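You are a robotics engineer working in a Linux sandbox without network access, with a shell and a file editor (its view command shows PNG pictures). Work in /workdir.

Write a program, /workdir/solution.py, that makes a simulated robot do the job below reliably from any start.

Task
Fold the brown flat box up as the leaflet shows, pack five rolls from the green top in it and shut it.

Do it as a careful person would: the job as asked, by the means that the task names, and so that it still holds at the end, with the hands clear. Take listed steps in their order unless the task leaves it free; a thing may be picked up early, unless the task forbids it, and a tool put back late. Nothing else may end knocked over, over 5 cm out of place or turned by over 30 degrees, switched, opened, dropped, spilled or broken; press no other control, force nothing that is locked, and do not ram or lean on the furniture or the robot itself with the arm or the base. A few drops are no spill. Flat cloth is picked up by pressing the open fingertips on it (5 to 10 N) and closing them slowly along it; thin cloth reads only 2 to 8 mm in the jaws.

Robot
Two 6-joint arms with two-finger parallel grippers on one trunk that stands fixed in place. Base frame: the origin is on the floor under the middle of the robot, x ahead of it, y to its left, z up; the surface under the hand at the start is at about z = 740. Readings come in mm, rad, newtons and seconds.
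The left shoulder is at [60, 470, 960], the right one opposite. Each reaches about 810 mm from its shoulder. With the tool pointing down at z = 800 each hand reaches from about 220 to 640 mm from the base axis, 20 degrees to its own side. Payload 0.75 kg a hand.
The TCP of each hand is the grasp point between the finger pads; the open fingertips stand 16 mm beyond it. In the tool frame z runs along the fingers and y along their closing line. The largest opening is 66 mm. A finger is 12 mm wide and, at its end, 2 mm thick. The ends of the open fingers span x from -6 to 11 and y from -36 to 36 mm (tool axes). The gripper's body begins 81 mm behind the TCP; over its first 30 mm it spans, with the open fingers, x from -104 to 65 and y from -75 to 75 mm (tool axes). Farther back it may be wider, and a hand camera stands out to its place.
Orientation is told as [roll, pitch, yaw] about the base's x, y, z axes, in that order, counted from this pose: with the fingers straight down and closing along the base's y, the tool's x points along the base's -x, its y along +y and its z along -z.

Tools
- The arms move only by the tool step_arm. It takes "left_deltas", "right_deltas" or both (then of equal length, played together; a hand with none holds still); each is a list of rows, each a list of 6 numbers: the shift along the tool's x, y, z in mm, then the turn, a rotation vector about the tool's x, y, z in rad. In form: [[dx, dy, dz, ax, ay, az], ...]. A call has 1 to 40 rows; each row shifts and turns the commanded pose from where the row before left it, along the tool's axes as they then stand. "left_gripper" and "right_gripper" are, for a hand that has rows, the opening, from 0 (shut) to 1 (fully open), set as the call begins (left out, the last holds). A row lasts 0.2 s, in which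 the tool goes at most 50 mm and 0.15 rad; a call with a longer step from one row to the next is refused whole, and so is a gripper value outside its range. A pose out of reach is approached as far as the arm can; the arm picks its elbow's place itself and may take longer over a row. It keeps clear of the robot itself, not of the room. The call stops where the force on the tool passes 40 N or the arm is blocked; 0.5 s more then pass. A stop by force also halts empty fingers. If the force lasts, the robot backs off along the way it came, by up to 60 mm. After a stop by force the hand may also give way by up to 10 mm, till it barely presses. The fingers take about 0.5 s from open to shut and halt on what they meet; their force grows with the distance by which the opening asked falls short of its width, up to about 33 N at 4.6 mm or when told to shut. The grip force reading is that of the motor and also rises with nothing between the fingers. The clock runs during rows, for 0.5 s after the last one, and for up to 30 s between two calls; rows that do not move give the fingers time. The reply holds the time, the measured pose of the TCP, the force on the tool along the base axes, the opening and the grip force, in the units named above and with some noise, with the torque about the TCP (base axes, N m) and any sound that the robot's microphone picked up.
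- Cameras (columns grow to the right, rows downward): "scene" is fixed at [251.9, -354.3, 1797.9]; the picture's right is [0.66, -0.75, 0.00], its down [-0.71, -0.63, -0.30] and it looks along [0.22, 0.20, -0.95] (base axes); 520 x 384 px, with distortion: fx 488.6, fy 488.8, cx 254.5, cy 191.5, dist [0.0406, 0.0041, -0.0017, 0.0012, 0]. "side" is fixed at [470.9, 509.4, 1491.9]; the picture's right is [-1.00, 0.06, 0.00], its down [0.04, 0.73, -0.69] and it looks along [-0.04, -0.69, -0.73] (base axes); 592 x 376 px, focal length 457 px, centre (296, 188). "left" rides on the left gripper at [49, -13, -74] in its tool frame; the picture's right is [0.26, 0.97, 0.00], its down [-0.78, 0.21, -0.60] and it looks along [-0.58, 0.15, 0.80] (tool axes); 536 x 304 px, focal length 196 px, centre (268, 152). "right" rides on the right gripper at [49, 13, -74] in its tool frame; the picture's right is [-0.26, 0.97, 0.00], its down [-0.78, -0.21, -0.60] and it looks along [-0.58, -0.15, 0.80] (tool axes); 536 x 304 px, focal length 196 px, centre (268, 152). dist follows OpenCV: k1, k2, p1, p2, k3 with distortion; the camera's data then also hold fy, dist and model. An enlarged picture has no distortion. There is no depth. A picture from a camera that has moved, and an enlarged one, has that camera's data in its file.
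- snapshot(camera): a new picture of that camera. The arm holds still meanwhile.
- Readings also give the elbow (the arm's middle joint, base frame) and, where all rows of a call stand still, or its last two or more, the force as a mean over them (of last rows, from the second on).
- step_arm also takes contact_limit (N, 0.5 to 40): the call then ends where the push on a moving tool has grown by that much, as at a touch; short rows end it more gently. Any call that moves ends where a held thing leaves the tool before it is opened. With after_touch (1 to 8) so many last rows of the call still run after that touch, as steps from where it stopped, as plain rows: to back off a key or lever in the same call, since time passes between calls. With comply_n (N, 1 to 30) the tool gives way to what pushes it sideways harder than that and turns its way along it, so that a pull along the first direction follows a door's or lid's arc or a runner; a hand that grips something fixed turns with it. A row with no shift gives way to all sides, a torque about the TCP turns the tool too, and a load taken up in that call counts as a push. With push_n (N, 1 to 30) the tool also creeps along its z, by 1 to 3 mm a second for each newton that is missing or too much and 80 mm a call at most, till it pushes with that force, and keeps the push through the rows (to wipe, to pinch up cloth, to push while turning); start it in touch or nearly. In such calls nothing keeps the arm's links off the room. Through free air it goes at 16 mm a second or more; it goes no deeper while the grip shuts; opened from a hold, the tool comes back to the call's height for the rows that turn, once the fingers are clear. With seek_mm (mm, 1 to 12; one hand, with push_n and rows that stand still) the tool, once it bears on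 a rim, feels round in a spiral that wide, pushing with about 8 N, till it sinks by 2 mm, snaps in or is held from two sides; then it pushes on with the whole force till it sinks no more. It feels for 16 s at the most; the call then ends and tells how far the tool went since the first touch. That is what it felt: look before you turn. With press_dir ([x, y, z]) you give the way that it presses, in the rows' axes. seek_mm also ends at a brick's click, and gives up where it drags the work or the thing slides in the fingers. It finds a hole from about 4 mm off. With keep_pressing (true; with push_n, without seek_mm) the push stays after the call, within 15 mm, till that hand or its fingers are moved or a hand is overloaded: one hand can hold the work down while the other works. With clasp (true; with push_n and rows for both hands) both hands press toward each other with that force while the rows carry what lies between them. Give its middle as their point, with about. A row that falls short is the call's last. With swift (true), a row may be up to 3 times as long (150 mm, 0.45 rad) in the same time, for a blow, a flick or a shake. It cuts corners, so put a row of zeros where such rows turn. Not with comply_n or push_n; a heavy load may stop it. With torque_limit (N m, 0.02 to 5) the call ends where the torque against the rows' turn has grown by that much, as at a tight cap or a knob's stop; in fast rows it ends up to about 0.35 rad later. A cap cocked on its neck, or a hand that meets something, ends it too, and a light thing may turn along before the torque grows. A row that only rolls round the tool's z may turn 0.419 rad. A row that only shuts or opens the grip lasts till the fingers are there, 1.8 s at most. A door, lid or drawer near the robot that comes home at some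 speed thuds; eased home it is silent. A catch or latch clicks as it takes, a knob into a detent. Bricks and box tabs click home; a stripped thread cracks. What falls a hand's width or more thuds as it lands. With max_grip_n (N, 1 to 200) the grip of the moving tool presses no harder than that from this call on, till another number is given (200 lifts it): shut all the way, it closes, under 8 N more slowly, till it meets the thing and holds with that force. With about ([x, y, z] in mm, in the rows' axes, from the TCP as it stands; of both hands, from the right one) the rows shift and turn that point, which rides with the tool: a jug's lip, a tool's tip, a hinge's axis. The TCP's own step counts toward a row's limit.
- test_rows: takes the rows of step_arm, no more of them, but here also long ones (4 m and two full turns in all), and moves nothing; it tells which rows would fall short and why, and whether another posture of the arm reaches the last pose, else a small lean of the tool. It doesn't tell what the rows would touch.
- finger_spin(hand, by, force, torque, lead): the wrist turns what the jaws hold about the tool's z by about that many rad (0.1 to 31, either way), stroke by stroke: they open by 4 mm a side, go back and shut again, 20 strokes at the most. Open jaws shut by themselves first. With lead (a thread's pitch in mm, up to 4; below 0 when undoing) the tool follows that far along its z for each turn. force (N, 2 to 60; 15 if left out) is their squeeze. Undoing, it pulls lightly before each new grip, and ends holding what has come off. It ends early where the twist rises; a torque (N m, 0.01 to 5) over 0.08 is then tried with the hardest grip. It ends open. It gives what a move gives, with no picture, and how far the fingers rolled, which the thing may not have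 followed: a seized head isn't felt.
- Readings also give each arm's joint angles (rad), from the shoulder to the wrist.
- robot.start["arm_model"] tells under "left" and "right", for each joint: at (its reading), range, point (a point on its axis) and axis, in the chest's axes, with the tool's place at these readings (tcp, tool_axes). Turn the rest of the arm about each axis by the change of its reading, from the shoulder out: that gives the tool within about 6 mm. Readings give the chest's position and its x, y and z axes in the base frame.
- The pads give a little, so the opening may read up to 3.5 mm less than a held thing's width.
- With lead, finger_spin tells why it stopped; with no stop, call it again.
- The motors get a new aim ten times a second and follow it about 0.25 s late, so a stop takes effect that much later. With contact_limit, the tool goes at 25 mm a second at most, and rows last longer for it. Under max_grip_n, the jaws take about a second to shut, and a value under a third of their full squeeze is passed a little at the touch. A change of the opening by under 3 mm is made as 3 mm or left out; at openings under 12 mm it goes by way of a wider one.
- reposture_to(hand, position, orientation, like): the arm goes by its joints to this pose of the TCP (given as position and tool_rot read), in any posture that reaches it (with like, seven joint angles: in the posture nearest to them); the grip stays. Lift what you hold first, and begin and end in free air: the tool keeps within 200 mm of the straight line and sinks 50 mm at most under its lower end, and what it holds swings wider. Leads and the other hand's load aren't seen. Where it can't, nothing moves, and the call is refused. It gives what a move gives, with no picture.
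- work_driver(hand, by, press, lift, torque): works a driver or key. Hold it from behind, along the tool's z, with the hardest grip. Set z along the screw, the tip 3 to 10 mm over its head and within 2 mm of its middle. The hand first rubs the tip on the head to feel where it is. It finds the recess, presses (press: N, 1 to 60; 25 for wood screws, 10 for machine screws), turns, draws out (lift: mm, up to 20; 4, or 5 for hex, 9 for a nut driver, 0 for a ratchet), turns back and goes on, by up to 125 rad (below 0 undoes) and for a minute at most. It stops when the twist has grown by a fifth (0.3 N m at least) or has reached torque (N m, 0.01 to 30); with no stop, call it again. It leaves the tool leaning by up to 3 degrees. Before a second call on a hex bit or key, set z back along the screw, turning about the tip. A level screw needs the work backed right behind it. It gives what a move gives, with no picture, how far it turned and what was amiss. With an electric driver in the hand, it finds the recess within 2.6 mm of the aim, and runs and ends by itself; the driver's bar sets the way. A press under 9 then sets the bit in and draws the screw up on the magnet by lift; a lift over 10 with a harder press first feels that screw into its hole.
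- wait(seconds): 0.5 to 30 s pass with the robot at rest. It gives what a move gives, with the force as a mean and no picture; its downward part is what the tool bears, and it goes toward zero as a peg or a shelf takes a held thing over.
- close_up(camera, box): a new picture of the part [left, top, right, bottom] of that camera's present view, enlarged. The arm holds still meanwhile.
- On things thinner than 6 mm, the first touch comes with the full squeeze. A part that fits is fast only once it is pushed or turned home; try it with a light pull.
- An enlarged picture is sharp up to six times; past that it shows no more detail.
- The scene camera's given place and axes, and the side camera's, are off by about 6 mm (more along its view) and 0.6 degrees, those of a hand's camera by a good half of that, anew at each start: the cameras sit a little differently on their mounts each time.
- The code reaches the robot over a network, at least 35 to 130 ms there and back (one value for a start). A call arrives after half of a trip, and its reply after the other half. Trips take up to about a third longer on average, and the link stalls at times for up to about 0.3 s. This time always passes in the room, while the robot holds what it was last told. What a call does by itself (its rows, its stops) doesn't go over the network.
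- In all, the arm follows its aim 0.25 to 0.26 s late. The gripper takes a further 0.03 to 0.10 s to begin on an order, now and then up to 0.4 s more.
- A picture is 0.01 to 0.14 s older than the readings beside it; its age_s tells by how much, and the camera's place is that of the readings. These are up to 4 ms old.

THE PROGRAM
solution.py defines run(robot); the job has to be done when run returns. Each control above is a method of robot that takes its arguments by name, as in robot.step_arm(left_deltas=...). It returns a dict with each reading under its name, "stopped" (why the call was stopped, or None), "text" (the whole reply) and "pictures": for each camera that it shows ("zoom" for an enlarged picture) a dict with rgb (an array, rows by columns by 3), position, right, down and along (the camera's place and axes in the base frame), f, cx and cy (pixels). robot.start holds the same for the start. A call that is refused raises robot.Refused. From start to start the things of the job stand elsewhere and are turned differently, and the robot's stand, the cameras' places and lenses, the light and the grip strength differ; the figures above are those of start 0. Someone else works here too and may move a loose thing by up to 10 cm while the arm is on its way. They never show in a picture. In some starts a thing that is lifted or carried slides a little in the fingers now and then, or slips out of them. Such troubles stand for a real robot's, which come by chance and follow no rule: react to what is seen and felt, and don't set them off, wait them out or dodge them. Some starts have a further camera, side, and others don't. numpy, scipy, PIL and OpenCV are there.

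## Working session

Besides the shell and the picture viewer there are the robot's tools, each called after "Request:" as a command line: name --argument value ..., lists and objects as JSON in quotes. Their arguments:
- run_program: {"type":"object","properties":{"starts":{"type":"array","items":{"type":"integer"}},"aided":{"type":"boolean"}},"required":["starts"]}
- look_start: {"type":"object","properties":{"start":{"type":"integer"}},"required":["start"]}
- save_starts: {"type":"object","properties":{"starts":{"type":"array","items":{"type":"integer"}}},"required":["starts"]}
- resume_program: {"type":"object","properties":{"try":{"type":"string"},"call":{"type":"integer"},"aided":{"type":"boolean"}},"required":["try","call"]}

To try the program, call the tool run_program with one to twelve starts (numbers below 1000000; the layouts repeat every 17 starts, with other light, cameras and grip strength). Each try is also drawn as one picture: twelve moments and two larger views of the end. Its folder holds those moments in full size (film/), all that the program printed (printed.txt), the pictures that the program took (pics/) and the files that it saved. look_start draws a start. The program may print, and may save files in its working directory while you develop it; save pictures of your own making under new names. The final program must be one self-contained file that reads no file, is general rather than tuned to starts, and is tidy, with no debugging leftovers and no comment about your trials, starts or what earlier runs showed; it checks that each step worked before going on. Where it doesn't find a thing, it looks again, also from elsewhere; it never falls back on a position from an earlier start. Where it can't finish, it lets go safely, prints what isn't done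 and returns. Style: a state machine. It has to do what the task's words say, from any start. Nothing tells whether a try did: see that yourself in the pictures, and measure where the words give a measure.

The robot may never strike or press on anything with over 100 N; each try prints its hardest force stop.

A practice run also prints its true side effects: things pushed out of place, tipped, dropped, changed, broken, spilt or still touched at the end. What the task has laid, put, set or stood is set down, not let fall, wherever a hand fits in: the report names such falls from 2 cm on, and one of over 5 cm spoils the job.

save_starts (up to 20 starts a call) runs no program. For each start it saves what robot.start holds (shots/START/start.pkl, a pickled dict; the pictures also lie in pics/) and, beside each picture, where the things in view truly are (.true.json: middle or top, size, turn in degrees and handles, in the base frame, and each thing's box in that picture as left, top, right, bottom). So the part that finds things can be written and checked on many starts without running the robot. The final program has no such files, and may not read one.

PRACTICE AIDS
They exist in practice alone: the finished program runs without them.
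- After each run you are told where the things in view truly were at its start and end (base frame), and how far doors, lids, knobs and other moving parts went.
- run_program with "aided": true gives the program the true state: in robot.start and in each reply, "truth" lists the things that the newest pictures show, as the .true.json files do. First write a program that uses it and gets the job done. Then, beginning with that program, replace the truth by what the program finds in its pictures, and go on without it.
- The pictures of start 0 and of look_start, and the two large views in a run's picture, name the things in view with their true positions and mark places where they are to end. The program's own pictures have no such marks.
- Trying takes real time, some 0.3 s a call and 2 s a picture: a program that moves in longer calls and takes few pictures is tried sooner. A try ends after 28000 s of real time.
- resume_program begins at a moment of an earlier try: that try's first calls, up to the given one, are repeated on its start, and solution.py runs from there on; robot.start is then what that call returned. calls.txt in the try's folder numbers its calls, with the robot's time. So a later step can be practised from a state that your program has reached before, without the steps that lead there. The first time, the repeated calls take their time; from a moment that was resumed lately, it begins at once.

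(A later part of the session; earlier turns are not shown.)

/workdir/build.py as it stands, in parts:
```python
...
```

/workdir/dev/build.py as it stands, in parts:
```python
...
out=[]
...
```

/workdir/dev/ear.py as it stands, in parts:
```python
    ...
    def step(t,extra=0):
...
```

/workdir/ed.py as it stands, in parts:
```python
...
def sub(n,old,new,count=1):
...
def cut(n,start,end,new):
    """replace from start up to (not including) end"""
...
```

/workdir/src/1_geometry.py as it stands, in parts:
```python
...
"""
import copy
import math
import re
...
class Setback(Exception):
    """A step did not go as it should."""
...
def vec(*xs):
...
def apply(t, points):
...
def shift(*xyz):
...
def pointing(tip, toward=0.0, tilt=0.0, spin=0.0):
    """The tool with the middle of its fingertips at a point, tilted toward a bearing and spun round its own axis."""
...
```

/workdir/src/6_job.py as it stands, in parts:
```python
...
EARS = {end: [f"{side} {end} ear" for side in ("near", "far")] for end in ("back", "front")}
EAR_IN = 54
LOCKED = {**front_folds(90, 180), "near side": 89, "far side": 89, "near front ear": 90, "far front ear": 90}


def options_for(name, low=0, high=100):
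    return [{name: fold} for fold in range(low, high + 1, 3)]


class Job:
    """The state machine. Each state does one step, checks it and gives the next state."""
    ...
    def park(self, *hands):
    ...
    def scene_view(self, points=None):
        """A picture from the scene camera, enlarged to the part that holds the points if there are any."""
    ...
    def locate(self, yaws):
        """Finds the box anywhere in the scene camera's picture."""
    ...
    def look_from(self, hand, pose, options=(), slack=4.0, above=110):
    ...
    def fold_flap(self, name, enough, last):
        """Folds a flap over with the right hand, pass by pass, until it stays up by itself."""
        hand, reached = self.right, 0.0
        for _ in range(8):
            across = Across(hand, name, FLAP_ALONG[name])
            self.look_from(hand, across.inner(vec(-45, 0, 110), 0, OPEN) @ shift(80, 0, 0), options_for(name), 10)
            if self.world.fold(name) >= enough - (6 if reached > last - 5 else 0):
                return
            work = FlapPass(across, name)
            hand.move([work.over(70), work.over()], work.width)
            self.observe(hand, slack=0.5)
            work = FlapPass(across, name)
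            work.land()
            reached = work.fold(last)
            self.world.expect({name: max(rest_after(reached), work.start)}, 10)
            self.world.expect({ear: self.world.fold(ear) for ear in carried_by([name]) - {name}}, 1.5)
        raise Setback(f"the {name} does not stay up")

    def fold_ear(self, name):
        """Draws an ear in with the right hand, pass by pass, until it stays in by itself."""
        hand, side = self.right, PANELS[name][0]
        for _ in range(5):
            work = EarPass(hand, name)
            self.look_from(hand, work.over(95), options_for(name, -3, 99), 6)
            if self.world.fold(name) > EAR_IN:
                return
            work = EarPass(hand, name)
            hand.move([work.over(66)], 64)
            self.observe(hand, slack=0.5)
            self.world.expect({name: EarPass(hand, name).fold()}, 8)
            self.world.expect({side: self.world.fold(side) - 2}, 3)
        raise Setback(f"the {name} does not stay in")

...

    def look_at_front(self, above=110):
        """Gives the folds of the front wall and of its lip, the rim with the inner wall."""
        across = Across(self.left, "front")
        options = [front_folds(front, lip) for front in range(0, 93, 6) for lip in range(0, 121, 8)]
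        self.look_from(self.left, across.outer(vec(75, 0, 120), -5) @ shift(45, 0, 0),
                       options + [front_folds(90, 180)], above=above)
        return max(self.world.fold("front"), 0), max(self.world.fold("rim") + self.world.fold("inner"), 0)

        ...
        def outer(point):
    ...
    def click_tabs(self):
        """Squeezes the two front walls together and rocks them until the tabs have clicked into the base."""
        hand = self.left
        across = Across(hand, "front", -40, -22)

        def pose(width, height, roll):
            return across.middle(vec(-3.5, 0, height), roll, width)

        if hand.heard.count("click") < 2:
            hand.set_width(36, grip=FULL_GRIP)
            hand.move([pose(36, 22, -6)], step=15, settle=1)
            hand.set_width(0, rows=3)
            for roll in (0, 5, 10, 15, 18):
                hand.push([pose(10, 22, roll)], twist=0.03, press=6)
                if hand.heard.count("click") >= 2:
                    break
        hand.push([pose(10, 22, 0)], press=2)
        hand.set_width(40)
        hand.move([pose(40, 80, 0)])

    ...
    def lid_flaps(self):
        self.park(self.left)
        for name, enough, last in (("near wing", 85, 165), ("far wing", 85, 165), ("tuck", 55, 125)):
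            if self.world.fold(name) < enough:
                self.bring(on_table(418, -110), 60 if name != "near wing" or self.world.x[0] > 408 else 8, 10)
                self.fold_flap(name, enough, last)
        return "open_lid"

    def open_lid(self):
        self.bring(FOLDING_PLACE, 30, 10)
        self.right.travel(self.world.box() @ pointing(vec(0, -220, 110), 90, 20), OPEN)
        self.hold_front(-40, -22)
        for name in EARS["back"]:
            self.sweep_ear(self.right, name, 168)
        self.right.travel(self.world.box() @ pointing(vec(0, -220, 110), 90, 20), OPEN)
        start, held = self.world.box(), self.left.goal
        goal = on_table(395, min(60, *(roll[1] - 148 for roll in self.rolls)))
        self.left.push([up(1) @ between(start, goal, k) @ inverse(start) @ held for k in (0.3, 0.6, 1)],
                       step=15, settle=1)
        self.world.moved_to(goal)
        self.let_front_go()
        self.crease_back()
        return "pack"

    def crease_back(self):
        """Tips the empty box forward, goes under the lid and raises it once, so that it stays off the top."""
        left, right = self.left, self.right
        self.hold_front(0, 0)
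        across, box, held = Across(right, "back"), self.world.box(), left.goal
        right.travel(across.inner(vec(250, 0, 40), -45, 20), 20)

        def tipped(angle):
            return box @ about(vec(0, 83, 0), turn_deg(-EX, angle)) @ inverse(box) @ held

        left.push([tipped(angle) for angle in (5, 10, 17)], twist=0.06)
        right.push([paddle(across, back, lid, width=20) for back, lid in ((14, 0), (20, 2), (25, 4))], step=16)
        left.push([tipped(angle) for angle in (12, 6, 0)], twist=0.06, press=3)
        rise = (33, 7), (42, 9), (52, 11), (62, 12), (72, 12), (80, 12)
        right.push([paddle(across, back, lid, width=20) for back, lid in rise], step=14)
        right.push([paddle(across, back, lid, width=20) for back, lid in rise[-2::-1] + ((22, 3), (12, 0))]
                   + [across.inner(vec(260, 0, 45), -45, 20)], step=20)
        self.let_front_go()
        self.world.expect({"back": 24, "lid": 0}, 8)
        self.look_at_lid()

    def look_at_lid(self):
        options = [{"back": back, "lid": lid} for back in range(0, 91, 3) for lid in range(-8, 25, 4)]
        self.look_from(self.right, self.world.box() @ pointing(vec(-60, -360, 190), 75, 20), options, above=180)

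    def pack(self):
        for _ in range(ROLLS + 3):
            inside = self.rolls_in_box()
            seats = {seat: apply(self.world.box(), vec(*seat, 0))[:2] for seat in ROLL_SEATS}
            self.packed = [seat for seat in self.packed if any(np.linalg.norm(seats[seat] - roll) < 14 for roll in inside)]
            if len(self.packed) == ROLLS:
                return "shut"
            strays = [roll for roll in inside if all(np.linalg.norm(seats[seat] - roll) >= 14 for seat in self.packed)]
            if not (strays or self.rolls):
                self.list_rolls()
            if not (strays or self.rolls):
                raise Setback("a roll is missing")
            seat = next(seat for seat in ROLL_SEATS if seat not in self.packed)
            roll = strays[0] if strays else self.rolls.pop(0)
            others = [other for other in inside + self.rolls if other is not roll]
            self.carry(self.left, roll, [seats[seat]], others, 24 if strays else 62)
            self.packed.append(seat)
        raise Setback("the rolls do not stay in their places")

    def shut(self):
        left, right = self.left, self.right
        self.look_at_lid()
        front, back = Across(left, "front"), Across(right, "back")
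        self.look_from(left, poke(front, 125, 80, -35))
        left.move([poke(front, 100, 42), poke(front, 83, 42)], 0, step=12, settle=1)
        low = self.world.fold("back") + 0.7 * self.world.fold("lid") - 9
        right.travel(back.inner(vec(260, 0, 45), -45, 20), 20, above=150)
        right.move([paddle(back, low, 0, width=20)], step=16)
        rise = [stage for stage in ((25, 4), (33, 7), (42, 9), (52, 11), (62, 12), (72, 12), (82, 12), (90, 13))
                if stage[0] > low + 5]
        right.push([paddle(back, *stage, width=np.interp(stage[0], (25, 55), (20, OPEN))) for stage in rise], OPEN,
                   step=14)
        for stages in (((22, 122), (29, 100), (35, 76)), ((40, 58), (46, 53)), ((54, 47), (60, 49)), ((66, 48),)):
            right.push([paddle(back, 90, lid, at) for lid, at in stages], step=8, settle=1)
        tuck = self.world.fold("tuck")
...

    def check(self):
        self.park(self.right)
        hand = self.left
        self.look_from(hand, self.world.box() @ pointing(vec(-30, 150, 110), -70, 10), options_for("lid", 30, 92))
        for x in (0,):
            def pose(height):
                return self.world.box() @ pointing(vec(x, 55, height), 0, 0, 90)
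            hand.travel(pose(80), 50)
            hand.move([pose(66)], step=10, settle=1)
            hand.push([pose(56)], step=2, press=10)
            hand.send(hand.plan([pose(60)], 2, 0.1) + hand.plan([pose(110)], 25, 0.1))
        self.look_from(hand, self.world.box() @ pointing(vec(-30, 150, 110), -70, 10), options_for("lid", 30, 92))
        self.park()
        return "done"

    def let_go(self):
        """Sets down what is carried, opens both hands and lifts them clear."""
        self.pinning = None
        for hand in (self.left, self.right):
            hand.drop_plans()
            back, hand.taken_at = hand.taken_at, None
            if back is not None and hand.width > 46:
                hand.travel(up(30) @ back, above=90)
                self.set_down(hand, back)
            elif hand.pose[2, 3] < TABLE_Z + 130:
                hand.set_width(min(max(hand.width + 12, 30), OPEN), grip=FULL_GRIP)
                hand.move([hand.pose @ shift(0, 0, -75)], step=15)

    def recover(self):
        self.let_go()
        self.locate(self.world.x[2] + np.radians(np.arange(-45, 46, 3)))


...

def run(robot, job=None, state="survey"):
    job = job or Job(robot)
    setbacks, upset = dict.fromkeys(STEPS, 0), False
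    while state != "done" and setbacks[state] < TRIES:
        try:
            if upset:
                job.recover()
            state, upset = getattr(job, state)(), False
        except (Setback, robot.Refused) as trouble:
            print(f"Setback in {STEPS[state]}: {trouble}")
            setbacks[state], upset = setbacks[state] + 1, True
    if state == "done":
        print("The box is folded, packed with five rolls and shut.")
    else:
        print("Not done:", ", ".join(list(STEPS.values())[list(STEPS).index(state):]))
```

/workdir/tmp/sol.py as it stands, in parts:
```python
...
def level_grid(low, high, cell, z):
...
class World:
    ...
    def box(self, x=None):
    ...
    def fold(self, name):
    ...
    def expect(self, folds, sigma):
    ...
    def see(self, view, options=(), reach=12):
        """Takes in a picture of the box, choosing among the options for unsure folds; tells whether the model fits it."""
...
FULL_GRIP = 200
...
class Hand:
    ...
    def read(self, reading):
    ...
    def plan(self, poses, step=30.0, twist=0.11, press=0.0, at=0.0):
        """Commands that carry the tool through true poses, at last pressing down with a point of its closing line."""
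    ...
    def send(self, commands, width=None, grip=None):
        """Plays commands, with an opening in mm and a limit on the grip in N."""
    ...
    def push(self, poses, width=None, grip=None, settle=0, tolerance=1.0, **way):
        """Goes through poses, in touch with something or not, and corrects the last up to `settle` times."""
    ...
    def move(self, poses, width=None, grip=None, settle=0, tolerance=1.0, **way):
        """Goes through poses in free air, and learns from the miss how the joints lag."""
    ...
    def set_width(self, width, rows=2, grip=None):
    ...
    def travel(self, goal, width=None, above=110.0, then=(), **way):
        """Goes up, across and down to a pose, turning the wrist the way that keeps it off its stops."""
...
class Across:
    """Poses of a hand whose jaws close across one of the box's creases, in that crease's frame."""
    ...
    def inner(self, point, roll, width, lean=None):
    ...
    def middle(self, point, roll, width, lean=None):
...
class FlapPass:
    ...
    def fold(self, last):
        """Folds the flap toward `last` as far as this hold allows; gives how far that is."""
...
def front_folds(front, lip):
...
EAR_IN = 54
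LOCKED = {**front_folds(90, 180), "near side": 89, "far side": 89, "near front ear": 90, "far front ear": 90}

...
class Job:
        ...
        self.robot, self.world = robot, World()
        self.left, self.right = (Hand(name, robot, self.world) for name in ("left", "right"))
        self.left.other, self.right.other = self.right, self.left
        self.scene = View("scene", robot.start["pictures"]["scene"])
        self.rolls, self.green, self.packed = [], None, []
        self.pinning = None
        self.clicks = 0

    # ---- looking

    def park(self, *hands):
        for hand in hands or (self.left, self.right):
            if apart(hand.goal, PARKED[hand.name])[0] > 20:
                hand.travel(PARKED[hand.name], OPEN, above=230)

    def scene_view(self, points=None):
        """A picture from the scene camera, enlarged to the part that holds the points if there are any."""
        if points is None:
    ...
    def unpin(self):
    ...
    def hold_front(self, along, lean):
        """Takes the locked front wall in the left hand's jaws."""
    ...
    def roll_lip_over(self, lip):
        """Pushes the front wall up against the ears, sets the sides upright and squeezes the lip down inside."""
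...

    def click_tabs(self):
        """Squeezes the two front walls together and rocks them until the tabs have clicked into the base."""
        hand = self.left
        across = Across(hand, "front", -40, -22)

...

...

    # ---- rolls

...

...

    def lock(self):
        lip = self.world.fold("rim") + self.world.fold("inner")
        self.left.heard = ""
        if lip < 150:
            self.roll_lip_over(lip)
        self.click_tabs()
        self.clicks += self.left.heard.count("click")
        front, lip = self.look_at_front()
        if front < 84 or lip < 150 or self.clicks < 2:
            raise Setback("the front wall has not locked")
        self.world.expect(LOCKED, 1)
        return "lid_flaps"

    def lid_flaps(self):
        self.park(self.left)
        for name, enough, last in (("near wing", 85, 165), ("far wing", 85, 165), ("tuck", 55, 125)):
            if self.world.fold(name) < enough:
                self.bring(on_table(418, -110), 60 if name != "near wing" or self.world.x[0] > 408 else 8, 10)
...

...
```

```bash
cd /workdir; cat r.sh l.sh; sed -n '/MARK open_lid/,$p' runs/069_start2/log.txt | cut -c1-190 | awk 'NR<=4 || /SEE|MARK|crease_back|shut:|check:/' | tail -75
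```

```text
#!/bin/bash
# r.sh [pattern] [cols] [tail]: all starts of the newest run
n=$(ls /workdir/runs | sort | tail -1 | cut -d_ -f1)
for d in /workdir/runs/${RUN:-$n}_*; do echo "#### $(basename $d)"; grep -E "${1:-MARK|SETBACK|END|Error|SHOT}" $d/log.txt | cut -c1-${2:-200} | tail -${3:-1000}; done
#!/bin/bash
# l.sh START [grep-pattern] [cols]
d=$(ls -d /workdir/runs/*_start$1 | sort | tail -1); echo $d; grep -E "${2:-.}" $d/log.txt | cut -c1-${3:-190}
=== MARK open_lid.585 real 136
586 880s bring:1391 R20 tip -107,-4,78 miss -0,-4,-3 w40 g0 F-3,-8,2 | FBE=64 FFE=90 front=90 inner=98 NBE=59 NFE=90 NS=89 rim=81 box 421 -67 -8 
587 SEE right bring:1392 ok clash 0.01 0.1s box 416 -69 -8.5 err [-4.6 -1.7 -0.5] rim=77/81
588 881s bring:1393 R4 tip -107,-1,36 miss -0,-1,-0 w40 g0 F1,3,4 | FBE=64 FFE=90 front=90 inner=98 NBE=59 NFE=90 NS=89 rim=81 box 421 -67 -8 
594 SEE right bring:1401 ok clash 0.01 0.1s box 415 -109 -0.3 err [-5.4 -2.5 -0.3] rim=77/81
597 SEE left hold_front:1409 ok clash 0.02 0.1s box 413 -110 0.1 err [-6.9 -2.6  0.1] rim=77/81
602 SEE right sweep_ear:1464 ok clash 0.01 0.1s box 414 -111 0.1 err [-5.7 -2.9  0.1] rim=77/82
609 SEE right sweep_ear:1464 ok clash 0.02 0.1s box 415 -111 -0.1 err [-4.4 -2.  -0.1] rim=77/82
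621 SEE left hold_front:1409 ok clash 0.02 0.1s box 394 55 0.1 err [-5.8 -2.2  0.1] rim=77/82 FBE=90/87
625 946s crease_back:1742 R21 tip 1,-338,37 miss 1,1,3 w19 g0 F-8,-1,6 | FFE=90 FS=89 front=90 inner=98 NFE=90 NS=89 rim=82 tuck=65 box 400 55 0 
626 948s crease_back:1747 L7 tip 0,80,15 miss 0,-3,-1 w8 g33 F10,-9,-5 | FFE=90 FS=89 front=90 inner=98 NFE=90 NS=89 rim=82 tuck=65 box 400 58 0 UP 764 16 
627 950s crease_back:1748 R8 tip 1,-267,71 miss 1,-0,1 w19 g0 F-3,-2,-7 | FFE=90 FS=89 FW=95 front=90 inner=98 lid=1 NFE=90 rim=82 tuck=65 box 401 59 0 UP 765 16 
628 952s crease_back:1749 L6 tip -1,81,15 miss -1,3,-1 w8 g33 F-8,9,6 | FFE=90 FS=89 FW=95 front=90 inner=98 lid=12 NFE=90 rim=83 tuck=65 box 399 60 1 UP 744 2 
629 956s crease_back:1751 R17 tip 2,-98,177 miss 2,-1,-1 w19 g0 F-10,-9,-0 | FFE=90 FW=95 front=90 inner=98 lid=11 NFE=90 NW=90 rim=83 tuck=65 box 399 60 1 
630 961s crease_back:1752 R21 tip -0,-347,39 miss -0,2,-0 w19 g0 F10,2,-9 | FFE=90 FS=89 front=90 inner=98 NFE=90 NS=89 rim=83 tuck=65 box 399 60 1 
634 SEE right look_at_lid:1760 FAIL clash 0.89 1.1s box 394 55 0.1 err [-4.8 -5.2 -0.9] rim=77/82 inner=100/97 FBE=90/87
=== MARK pack.634 real 183
636 SEE left rolls_in_box:1326 ok clash 0.01 0.1s box 395 56 0.6 err [-4.3 -3.6 -0.4] 
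650 SEE left rolls_in_box:1326 ok clash 0.01 0.1s box 395 57 0.6 err [-4.2 -3.4 -0.4] 
664 SEE left rolls_in_box:1326 ok clash 0.01 0.1s box 395 56 0.6 err [-5.  -3.8 -0.4] 
677 SEE left rolls_in_box:1326 ok clash 0.01 0.1s box 395 56 0.5 err [-5.  -3.5 -0.5] 
692 SEE left rolls_in_box:1326 ok clash 0.01 0.1s box 395 56 0.6 err [-5.1 -4.  -0.4] 
706 SEE left rolls_in_box:1326 ok clash 0.01 0.1s box 395 56 0.6 err [-5.1 -3.7 -0.4] 
=== MARK shut.706 real 221
708 SEE right look_at_lid:1760 FAIL clash 0.59 0.9s box 395 56 0.6 err [-5.1 -3.7 -0.4] 
709 1068s shut:1785 L14 tip 3,129,83 miss 3,1,5 w66 g0 F3,-1,5 | FFE=90 FS=89 front=90 inner=97 NFE=90 NS=89 NW=90 rim=82 tuck=65 box 400 60 1 
710 SEE left shut:1785 ok clash 0.01 0.1s box 395 57 0.5 err [-5.  -3.4 -0.5] 
711 1071s shut:1786 L7 tip -2,86,37 miss -2,1,-2 w0 g23 F-9,5,5 | FBE=87 FFE=90 FS=89 front=90 inner=97 NFE=90 NS=89 rim=82 tuck=65 box 400 60 1 
712 1071s shut:1786 L1 tip 1,85,39 miss 1,-0,-1 w0 g24 F-10,5,5 | FBE=87 FFE=90 FS=89 front=90 inner=97 NFE=90 NS=89 rim=82 tuck=65 box 400 60 1 
713 1075s shut:1788 R16 tip -0,-346,41 miss -0,2,1 w20 g0 F-9,-2,5 | FFE=90 FS=89 front=90 inner=97 NFE=90 NS=89 rim=82 tuck=65 box 400 60 1 
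714 1077s shut:1789 R5 tip 1,-279,36 miss 1,2,-0 w20 g0 F-9,-3,6 | FFE=90 FS=89 FW=95 front=90 inner=97 NFE=90 rim=83 tuck=65 box 400 60 1 
715 1082s shut:1792 R24 tip 3,-82,157 miss 3,-4,-2 w66 g0 F-9,-10,2 | FFE=90 FW=95 front=90 inner=97 lid=11 NFE=90 NW=90 rim=83 tuck=65 box 400 60 1 
716 1085s shut:1795 R11 tip 3,-65,94 miss 3,-1,1 w66 g0 F2,1,6 | back=90 FBE=90 FFE=90 FW=95 front=90 inner=96 lid=33 NFE=90 rim=83 box 400 60 1 
717 1086s shut:1795 R1 tip 3,-66,92 miss 3,-2,-1 w66 g0 F2,-1,4 | back=90 FBE=90 FFE=90 FW=95 front=90 inner=96 lid=33 NFE=90 rim=83 box 400 60 1 
718 1087s shut:1795 R4 tip 3,-69,70 miss 3,-0,3 w66 g0 F-8,-10,7 | back=90 FBE=90 FFE=90 front=90 inner=96 lid=43 NBE=90 NFE=90 rim=83 box 400 60 1 
719 1088s shut:1795 R1 tip 3,-68,69 miss 3,1,1 w66 g0 F2,1,6 | back=90 FBE=90 FFE=90 front=90 inner=96 lid=44 NBE=90 NFE=90 rim=83 box 400 60 1 
720 1089s shut:1795 R3 tip 2,-64,58 miss 2,-0,2 w66 g0 F-9,-11,7 | back=90 FBE=90 FFE=90 front=90 inner=96 lid=56 NFE=90 rim=83 tuck=65 box 400 60 1 
721 1090s shut:1795 R1 tip 2,-64,57 miss 2,0,1 w66 g0 F5,1,4 | back=90 FBE=90 FFE=90 front=90 inner=96 lid=58 NFE=90 rim=83 tuck=65 box 400 60 1 
722 1091s shut:1795 R1 tip 2,-61,53 miss 2,0,1 w66 g0 F-10,-9,6 | back=90 FBE=90 FFE=90 front=90 inner=96 lid=64 NFE=90 rim=83 tuck=65 box 400 60 1 
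723 1092s shut:1795 R1 tip 3,-61,52 miss 3,1,1 w66 g0 F2,2,5 | back=90 FBE=90 FFE=90 front=90 inner=96 lid=64 NFE=90 rim=83 tuck=65 box 400 60 1 
724 1094s shut:1797 L9 tip 0,94,101 miss 0,2,-0 w0 g24 F-9,6,4 | back=90 FBE=90 FFE=90 front=90 inner=96 lid=65 NBE=90 rim=83 tuck=65 box 400 60 1 
725 1095s shut:1797 L1 tip 0,93,101 miss 0,0,-1 w0 g23 F-8,5,3 | back=90 FBE=90 FFE=90 front=90 inner=96 lid=65 NBE=90 rim=83 tuck=65 box 400 60 1 
726 1097s shut:1800 L6 tip 2,74,84 miss 2,2,-1 w0 g24 F-8,8,6 | back=90 FBE=90 FFE=90 front=90 inner=96 lid=66 NBE=90 rim=83 tuck=91 box 400 60 1 
727 1097s shut:1800 L1 tip 2,72,85 miss 2,-0,0 w0 g24 F3,2,-6 | back=90 FBE=90 FFE=90 front=90 inner=96 lid=67 NBE=90 rim=83 tuck=92 box 400 60 1 
728 1098s shut:1800 L2 tip 1,67,81 miss 1,3,-1 w0 g23 F-9,8,4 | back=89 FBE=90 FFE=90 front=90 inner=96 lid=68 NBE=90 rim=83 tuck=103 box 400 60 1 
729 1099s shut:1800 L1 tip 3,65,80 miss 3,2,-2 w0 g23 F-9,8,5 | back=89 FBE=90 FFE=90 front=90 inner=96 lid=68 NBE=90 rim=83 tuck=105 box 400 60 1 
730 1100s shut:1802 R2 tip 2,-65,44 miss 2,-4,-5 w66 g0 F-9,-9,7 | back=86 FBE=89 FFE=90 front=90 inner=96 lid=80 NBE=89 rim=83 tuck=93 box 399 58 1 
731 1101s shut:1802 R1 tip 3,-62,46 miss 3,-2,-2 w66 g0 F-3,-6,-7 | back=86 FBE=89 FFE=90 front=90 inner=96 lid=77 NBE=89 rim=83 tuck=96 box 400 59 1 
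732 1102s shut:1803 L3 tip 3,67,75 miss 3,1,1 w0 g24 F3,-1,4 | back=86 FBE=89 FFE=90 front=90 inner=96 lid=73 NBE=89 rim=83 tuck=99 box 400 61 1 
733 1103s shut:1802 R2 tip 3,-62,45 miss 3,-3,-1 w66 g0 F-8,-8,8 | back=86 FBE=89 FFE=90 front=90 inner=96 lid=79 NBE=89 rim=83 tuck=93 box 400 59 1 
734 1104s shut:1802 R1 tip 3,-60,44 miss 3,-1,-1 w66 g0 F-7,-9,6 | back=86 FBE=89 FFE=90 front=90 inner=96 lid=79 NBE=89 rim=83 tuck=94 box 400 60 1 
735 1105s shut:1803 L3 tip 3,71,66 miss 3,2,-0 w0 g24 F3,-0,4 | back=86 FBE=89 FFE=90 front=90 inner=96 lid=79 NBE=89 rim=83 tuck=94 box 400 61 0 
736 1106s shut:1802 R2 tip 4,-60,43 miss 4,-2,1 w66 g1 F-5,-6,8 | back=86 FBE=89 FFE=90 front=90 inner=96 lid=80 NBE=89 rim=83 tuck=93 box 400 61 0 
737 1107s shut:1802 R1 tip 3,-59,43 miss 3,-1,0 w66 g0 F3,-0,5 | back=87 FBE=89 FFE=90 front=90 inner=96 lid=81 NBE=89 rim=83 tuck=93 box 400 61 0 
738 1108s shut:1803 L2 tip 3,72,60 miss 3,1,-1 w0 g24 F2,-1,4 | back=87 FBE=89 FFE=90 front=90 inner=96 lid=81 NBE=89 rim=83 tuck=93 box 400 61 0 
739 1110s shut:1804 L6 tip 3,131,99 miss 3,-1,1 w0 g24 F10,-5,-8 | back=87 FBE=89 FW=94 front=90 inner=96 lid=81 NBE=89 rim=83 tuck=93 box 400 62 0 
740 1111s shut:1806 R3 tip 2,-61,32 miss 2,-4,-5 w66 g0 F-9,-7,8 | back=88 FBE=90 FW=94 front=90 inner=96 lid=92 NBE=90 rim=83 tuck=88 box 400 61 0 
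741 1112s shut:1806 R3 tip 2,-61,31 miss 2,-4,-2 w66 g0 F-5,-6,14 | back=88 FBE=90 FW=94 front=90 inner=96 lid=94 NBE=90 rim=83 tuck=86 box 400 61 0 
742 1114s shut:1808 R7 tip 0,-107,88 miss 0,-0,3 w66 g0 F9,8,-7 | back=88 FBE=90 FFE=90 front=90 inner=96 lid=94 NBE=90 rim=83 tuck=86 box 400 61 0 
=== MARK check.742 real 266
744 1122s check:1816 L14 tip -29,150,111 miss 1,0,1 w66 g0 F11,-9,-2 | FFE=90 front=90 inner=96 lid=94 NFE=90 NS=90 NW=90 rim=83 tuck=86 box 400 61 0 
745 SEE left check:1816 ok clash 0.01 0.4s box 395 57 0.1 err [-4.9 -4.2  0.1] lid=92/94 tuck=91/86
746 1129s check:1820 L26 tip -1,57,79 miss -1,2,-1 w50 g0 F3,-2,4 | FFE=90 FW=94 front=90 inner=96 lid=94 NFE=90 NW=90 rim=83 tuck=86 box 400 61 0 
747 1130s check:1821 L2 tip -0,57,63 miss -0,2,-3 w50 g0 F3,-3,5 | FFE=90 FW=94 front=90 inner=96 lid=94 NFE=90 NW=90 rim=83 tuck=86 box 400 61 0 
748 1130s check:1821 L1 tip -1,57,63 miss -1,2,-3 w50 g0 F-0,2,-7 | FFE=90 FW=94 front=90 inner=96 lid=94 NFE=90 NW=90 rim=83 tuck=86 box 400 61 0 
749 1132s check:1822 L5 tip -3,59,50 miss -3,4,-6 w49 g0 F5,-5,17 | FFE=90 front=90 inner=96 lid=95 NFE=90 NS=90 NW=90 rim=83 tuck=85 box 400 61 0 
750 1134s check:1823 L4 tip 0,54,109 miss 0,-1,-1 w50 g0 F-2,2,-6 | FFE=90 FW=94 front=90 inner=96 lid=95 NFE=90 NW=90 rim=83 tuck=85 box 400 61 0 
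751 1139s check:1824 L26 tip -31,152,111 miss -1,2,1 w66 g0 F10,-8,-2 | FFE=90 front=90 inner=96 lid=95 NFE=90 NS=90 NW=90 rim=83 tuck=85 box 400 61 0 
752 SEE left check:1824 ok clash 0.01 0.3s box 395 57 0.0 err [-4.6 -4.2  0. ] lid=90/95
```

```bash
cd /workdir; python3 - <<'E'
from ed import *
sub(6,'''def options_for(name, low=0, high=100):
    return [{name: fold} for fold in range(low, high + 1, 3)]
''','''FRONT_OPTIONS = [front_folds(front, lip) for front in range(0, 93, 6) for lip in range(0, 121, 8)]
FRONT_OPTIONS += [front_folds(90, 180)]
LID_OPTIONS = [{"back": back, "lid": lid} for back in range(0, 91, 6) for lid in range(0, 97, 6)]


def options_for(name):
    return [{name: fold} for fold in range(0, 101, 3)]
''')
sub(6,'''"far front ear": 90}


FRONT_OPTIONS''','''"far front ear": 90}
FRONT_OPTIONS''')
sub(6,'options_for(name, -3, 99)','options_for(name)')
cut(6,'''        options = [front_folds(front, lip) for front in range(0, 93, 6) for lip in range(0, 121, 8)]
        self.look_from(self.left''','''        return max(self.world.fold("front"), 0)''','''        self.look_from(self.left, across.outer(vec(75, 0, 120), -5) @ shift(45, 0, 0), FRONT_OPTIONS)
''')
sub(6,'def look_at_front(self, above=110):','def look_at_front(self):')
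cut(6,'''    def look_at_lid(self):''','''    def pack(self):''','''    def look_at_lid(self):
        """Gives the folds of the back wall and of the lid."""
        self.look_from(self.right, self.world.box() @ pointing(vec(-150, -170, 200), 20, 5), LID_OPTIONS, above=200)
        return self.world.fold("back"), self.world.fold("lid")

''')
sub(6,'''        self.crease_back()
        return "pack"
''','''        return "back_wall"

    def back_wall(self):
        for _ in range(3):
            if self.look_at_lid()[0] > 15:
                self.park(self.right)
                return "pack"
            self.crease_back()
        raise Setback("the lid does not stay off the top")
''')
sub(6,'''        self.world.expect({"back": 24, "lid": 0}, 8)
        self.look_at_lid()
''','''        self.world.expect({"back": 24, "lid": 0}, 8)
''')
sub(6,'right.travel(across.inner(vec(250, 0, 40), -45, 20), 20)','right.travel(across.inner(vec(250, 0, 40), -45, 20), 20, above=150)')
sub(6,'''        self.look_at_lid()
        front, back = Across''','''        low = np.dot(self.look_at_lid(), (1, 0.7)) - 9
        front, back = Across''')
sub(6,'''        low = self.world.fold("back") + 0.7 * self.world.fold("lid") - 9
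''','')
sub(6,'right.travel(back.inner(vec(260, 0, 45), -45, 20), 20, above=150)','right.travel(back.inner(vec(260, 0, 45), -45, 20), 20, above=200)')
cut(6,'''    def check(self):''','''    def let_go(self):''','''    def check(self):
        hand = self.left

        def pose(height):
            return self.world.box() @ pointing(vec(0, 55, height), 0, 0, 90)

        self.park(self.right)
        for _ in range(3):
            self.look_from(hand, self.world.box() @ pointing(vec(-30, 150, 110), -70, 10), LID_OPTIONS)
            gap = 180 - self.world.fold("back") - self.world.fold("lid")
            if gap > 12:
                break
            if gap < 1.5:
                self.park()
                return "done"
            hand.travel(pose(100), 50)
            hand.move([pose(90)], step=10, settle=1)
            hand.push([pose(60), pose(56)], step=4, press=10)
            hand.send(hand.plan([pose(60)], 2, 0.1) + hand.plan([pose(110)], 25, 0.1))
        raise Setback("the lid does not stay shut")

''')
cut(6,'''    def recover(self):''','''def run(''','''    def recover(self, unsure):
        """Lets go, finds the box again and measures the folds that were being worked on."""
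        self.let_go()
        self.locate(self.world.x[2] + np.radians(np.arange(-45, 46, 3)))
        if unsure:
            view = self.scene_view(apply(self.world.box(), level_grid((-190, -360), (191, 221), 20, 40).reshape(-1, 3)))
            for options in unsure:
                self.world.see(view, options, reach=24)


Step = collections.namedtuple("Step", "words retry unsure")
STEPS = {
    "survey": Step("finding the box", "survey", []),
    "clear": Step("putting the rolls aside", "clear", []),
    "near_side": Step("folding up the near side", "near_side", [options_for("near side")]),
    "far_side": Step("folding up the far side", "far_side", [options_for("far side")]),
    "ears": Step("turning in the ears", "ears", [options_for(ear) for ear in EARS["front"] + EARS["back"]]),
    "lip": Step("creasing the front wall's lip", "lip", [FRONT_OPTIONS]),
    "front_wall": Step("folding up the front wall", "front_wall", [FRONT_OPTIONS]),
    "lock": Step("locking the front wall", "front_wall", [FRONT_OPTIONS]),
    "lid_flaps": Step("folding the lid's flaps", "lid_flaps", [options_for(flap) for flap in LID_FLAPS]),
    "back_ears": Step("setting the back ears", "back_ears", [options_for(ear) for ear in EARS["back"]]),
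    "back_wall": Step("creasing the back wall", "back_wall", [LID_OPTIONS]),
    "pack": Step("packing the rolls", "pack", []),
    "shut": Step("shutting the lid", "shut", [LID_OPTIONS, options_for("tuck")]),
    "check": Step("pressing the lid home", "shut", [LID_OPTIONS, options_for("tuck")]),
}
TRIES = 6


''')
s=open('src/6_job.py').read()
i=s.index('def run(')
s=s[:i]+'''def run(robot, job=None, state="survey"):
    job = job or Job(robot)
    setbacks, failed = collections.Counter(), None
    while state != "done" and max(setbacks.values(), default=0) < TRIES:
        try:
            if failed:
                job.recover(STEPS[failed].unsure)
            failed = None
            state = getattr(job, state)()
        except (Setback, robot.Refused) as trouble:
            failed = failed or state
            print(f"Setback in {STEPS[failed].words}: {trouble}")
            setbacks[failed] += 1
            state = STEPS[failed].retry
    if state == "done":
        print("The box is folded, packed with five rolls and shut.")
        return
    with contextlib.suppress(Setback, robot.Refused):
        job.let_go()
        job.park()
    print("Not done:", ", ".join(step.words for step in list(STEPS.values())[list(STEPS).index(state):]))
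'''
s=s.replace('def open_lid(self)','def back_ears(self)').replace('return "open_lid"','return "back_ears"')
s=s.replace('''        for name, enough, last in (("near wing", 85, 165), ("far wing", 85, 165), ("tuck", 55, 125)):''','''        for name, (enough, last) in LID_FLAPS.items():''')
s=s.replace('EAR_IN = 54\n','EAR_IN = 54\nLID_FLAPS = {"near wing": (85, 165), "far wing": (85, 165), "tuck": (55, 125)}\n')
open('src/6_job.py','w').write(s)
sub(1,'import copy\n','import collections\nimport contextlib\nimport copy\n')
sub(6,'''        if hand.heard.count("click") < 2:
            hand.set_width(36, grip=FULL_GRIP)
''','''        if self.clicks + hand.heard.count("click") < 2:
            hand.set_width(36, grip=FULL_GRIP)
''')
E
grep -n "clicks\|heard" src/*.py; cat mock.py | head -60
```

```text
src/4_rig.py:25:        self.taken_at, self.heard, self.other = None, "", None
src/4_rig.py:119:            self.sent, self.heard = part[-1], self.heard + str(reply.get("heard", ""))
src/6_job.py:31:        self.clicks = 0
src/6_job.py:337:        if self.clicks + hand.heard.count("click") < 2:
src/6_job.py:343:                if hand.heard.count("click") >= 2:
src/6_job.py:482:        self.left.heard = ""
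src/6_job.py:486:        self.clicks += self.left.heard.count("click")
src/6_job.py:488:        if front < 84 or lip < 150 or self.clicks < 2:
"""kinematic dry run: python3 mock.py START... ; catches exceptions, joint limits, near hands"""
import sys,pickle,json,glob,traceback
sys.path.insert(0,'/workdir/tmp')
import sol
from sol import *
LIM=np.array([[-3.05,3.05],[-1.81,1.2217],[0.035,3.1],[-3.05,3.05],[-1.83,2.19],[-3.05,3.05]])
def site():
    f=sys._getframe(2)
    while f.f_code.co_name in ('send','push','move','settle','set_width','travel','look_from','observe','step_arm','note','park'): f=f.f_back
    return f'{f.f_code.co_name}:{f.f_lineno}'
def seg(a,b,c,d):
    t=np.linspace(0,1,9)[:,None]; return np.linalg.norm((a+(b-a)*t)[:,None]-(c+(d-c)*t)[None],axis=2).min()
class Fake:
    class Refused(Exception): pass
    def __init__(s,k):
        s.start=pickle.load(open(f'/workdir/shots/{k}/start.pkl','rb')); s.r={k:v for k,v in s.start.items() if k!='pictures'}; s.r['stopped']=None
        s.T={h:pose_read(s.start,h) for h in SHOULDER}; s.q={h:joints_for(h,s.T[h]) for h in SHOULDER}; s.n=0; s.notes={}
    def note(s,what,v): k=(site(),what); s.notes[k]=max(s.notes.get(k,-1e9),round(float(v),2))
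    def step_arm(s,**kw):
        s.n+=1; h='left' if 'left_deltas' in kw else 'right'; o='left' if h=='right' else 'right'
        for row in kw[h+'_deltas']:
            assert np.linalg.norm(row[:3])<=50 and np.linalg.norm(row[3:])<=0.15,row
            s.T[h]=T=s.T[h]@nudge(np.array(row)); q=joints_for(h,T,s.q[h])
            if q is None: s.note('unreachable',1); continue
            if np.abs(q-s.q[h]).max()>0.5: s.note('joint jump',np.abs(q-s.q[h]).max())
            s.q[h]=q
            for j in range(6):
                over=max(LIM[j,0]-q[j],q[j]-LIM[j,1])
                if over>-0.005: s.note(f'joint{j+1} over',over)
            if T[0,3]<255 and T[2,3]<900: s.note('x<255 by',255-T[0,3])
            d=seg(*(apply(s.T[a],vec(0,0,z)) for a in (h,o) for z in (-90,-260)))
            if d<175: s.note('bodies nearer than 175 by',175-d)
        w=s.r[h+'_width']
        if h+'_gripper' in kw:
            w=kw[h+'_gripper']*66; f=site().split(':')[0]
            if w<1 and f=='carry': w=52; s.held=min(s.rolls,key=lambda r:np.linalg.norm(r-s.T[h][:2,3]))
            if f=='set_down' and w>55: s.held[:]=apply(s.T[h],TIP-6*EZ)[:2]
            if w<1 and f in('hold_front','click_tabs'): w=8
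            if w<1 and f in('bring','hold_side'): w=2
        T=s.T[h]; s.r.update({h+'_position':list(T[:3,3]),h+'_tool_rot':list(Rotation.from_matrix(T[:3,:3]@DOWN).as_euler('xyz')),h+'_joint angles':np.insert(s.q[h],2,0),h+'_width':w,'heard':'click' if site().startswith('click') else ''})
        return dict(s.r)
    def snapshot(s,camera): s.n+=1; return s.start
    def close_up(s,camera,box): s.n+=1; return {'pictures':{'zoom':s.start['pictures'][camera]}}
def dry(k):
    th=[t for f in glob.glob(f'/workdir/shots/{k}/pics/*.true.json') for t in json.load(open(f))['things']]
    b=[t for t in th if t['name']=='brown flat box'][0]; rolls=[np.array(r) for r in {tuple(t['centre'][:2]) for t in th if t['name']=='roll'}]
    R=Fake(k); job=Job(R); World.see=lambda *a,**k:True; Hand.view=lambda s,p:job.scene; Hand.look=lambda s:job.scene
    Hand.friction_lag=lambda s,q,way:np.zeros(6)
    def fb(view,folds,near,yaws):
        if not job.world.x[:2].any(): return vec(*b['centre'][:2],math.radians((b['yaw']+360)%360-180)),1
        f=sys._getframe(2).f_locals
        return job.world.x[:3]+(f.get('by',0),0,0),1
    sol.find_box=fb; R.rolls=rolls; sol.find_rolls=lambda v,lo,hi,*a,**k:[r.copy() for r in rolls if (r>lo).all() and (r<hi).all()]
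    exec(open('/workdir/mock_extra.py').read(),globals(),locals())
    state='survey'
    try:
        while state!='done': state=getattr(job,state)()
    except Exception: print(k,state,traceback.format_exc()[-500:])
    return R
if __name__=='__main__':
```

```bash
cd /workdir; python3 - <<'E'
from ed import *
sub(4,'self.taken_at, self.heard, self.other = None, "", None','self.taken_at, self.clicks, self.other = None, 0, None')
sub(4,'''            self.sent, self.heard = part[-1], self.heard + str(reply.get("heard", ""))
''','''            self.sent = part[-1]
            self.clicks += str(reply.get("heard", "")).count("click")
''')
sub(6,'''        self.clicks = 0

    # ---- looking''','''
    # ---- looking''')
cut(6,'''    def click_tabs(self):''','''    # ---- rolls''','''    def click_tabs(self, along):
        """Squeezes the two front walls together and rocks them until the tabs have clicked into the base."""
        hand = self.left
        across = Across(hand, "front", along, -22)

        def pose(width, height, roll):
            return across.middle(vec(-3.5, 0, height), roll, width)

        if hand.clicks < 2:
            hand.set_width(36, grip=FULL_GRIP)
            hand.move([pose(36, 22, -6)], step=15, settle=1)
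            hand.set_width(0, rows=3)
        for roll in (0, 5, 10, 15, 18):
            if hand.clicks < 2:
                hand.push([pose(10, 22, roll)], twist=0.03, press=6)
        hand.push([pose(10, 22, 0)], press=2)
        hand.set_width(40)
        hand.move([pose(40, 80, 0)])

    def check_front(self):
        front, lip = self.look_at_front()
        if front < 84 or lip < 150:
            raise Setback("the front wall has not locked")
        self.world.expect(LOCKED, 1)

''')
cut(6,'''    def lock(self):''','''    def lid_flaps(self):''','''    def lock(self):
        lip = self.world.fold("rim") + self.world.fold("inner")
        if lip < 150:
            self.left.clicks = 0
            self.roll_lip_over(lip)
            self.click_tabs(-40)
        self.unpin()
        self.check_front()
        for along in (40, -40):
            if self.left.clicks < 2:
                self.park(self.right)
                self.hold_front(along, -22)
                self.click_tabs(along)
                self.check_front()
        return "lid_flaps"

''')
sub(6,'LOCKED = {**front_folds(90, 180), "near side"','LOCKED = {**front_folds(90, 180), "near side"')
E
cat mock_extra.py; grep -h heard runs/068_start{2,8}/log.txt | cut -c1-330
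```

```text
388 581s click_tabs:1561 L3 tip -42,80,21 miss -2,1,-3 w8 g33 F-8,14,2 | back=-3 FBE=64 FFE=90 FS=89 front=90 inner=99 NFE=90 NS=89 rim=81 box 427 -120 -5 UP 748 4 [heard: click, click]
383 575s click_tabs:1561 L3 tip -39,76,31 miss 1,-2,8 w9 g33 F-10,16,2 | back=-2 FBE=62 FFE=90 FS=89 front=90 inner=99 NFE=90 NS=89 rim=81 box 426 -117 -3 UP 748 5 [heard: click, click]
```

```bash
cd /workdir; ./build.py; python3 mock.py 1 2 7 2>&1 | cut -c1-220 | tail -60; ./build.py dev setbacks=5
```

```text
1 check Traceback (most recent call last):
  File "/workdir/mock.py", line 57, in dry
    while state!='done': state=getattr(job,state)()
                               ~~~~~~~~~~~~~~~~~~^^
  File "/workdir/tmp/sol.py", line 1850, in check
    raise Setback("the lid does not stay shut")
sol.Setback: the lid does not stay shut

1 calls 603; 2 check Traceback (most recent call last):
  File "/workdir/mock.py", line 57, in dry
    while state!='done': state=getattr(job,state)()
                               ~~~~~~~~~~~~~~~~~~^^
  File "/workdir/tmp/sol.py", line 1850, in check
    raise Setback("the lid does not stay shut")
sol.Setback: the lid does not stay shut

2 calls 588; 7 check Traceback (most recent call last):
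  File "/workdir/mock.py", line 57, in dry
    while state!='done': state=getattr(job,state)()
                               ~~~~~~~~~~~~~~~~~~^^
  File "/workdir/tmp/sol.py", line 1850, in check
    raise Setback("the lid does not stay shut")
sol.Setback: the lid does not stay shut

7 calls 564; 
set_down:1625 joint jump 0.77 in 1
sweep_ear:1472 bodies nearer than 175 by 16.39 in 1,2,7
sweep_ear:1473 bodies nearer than 175 by 18.54 in 1,2,7
sweep_ear:1475 bodies nearer than 175 by 16.39 in 1,2,7
```

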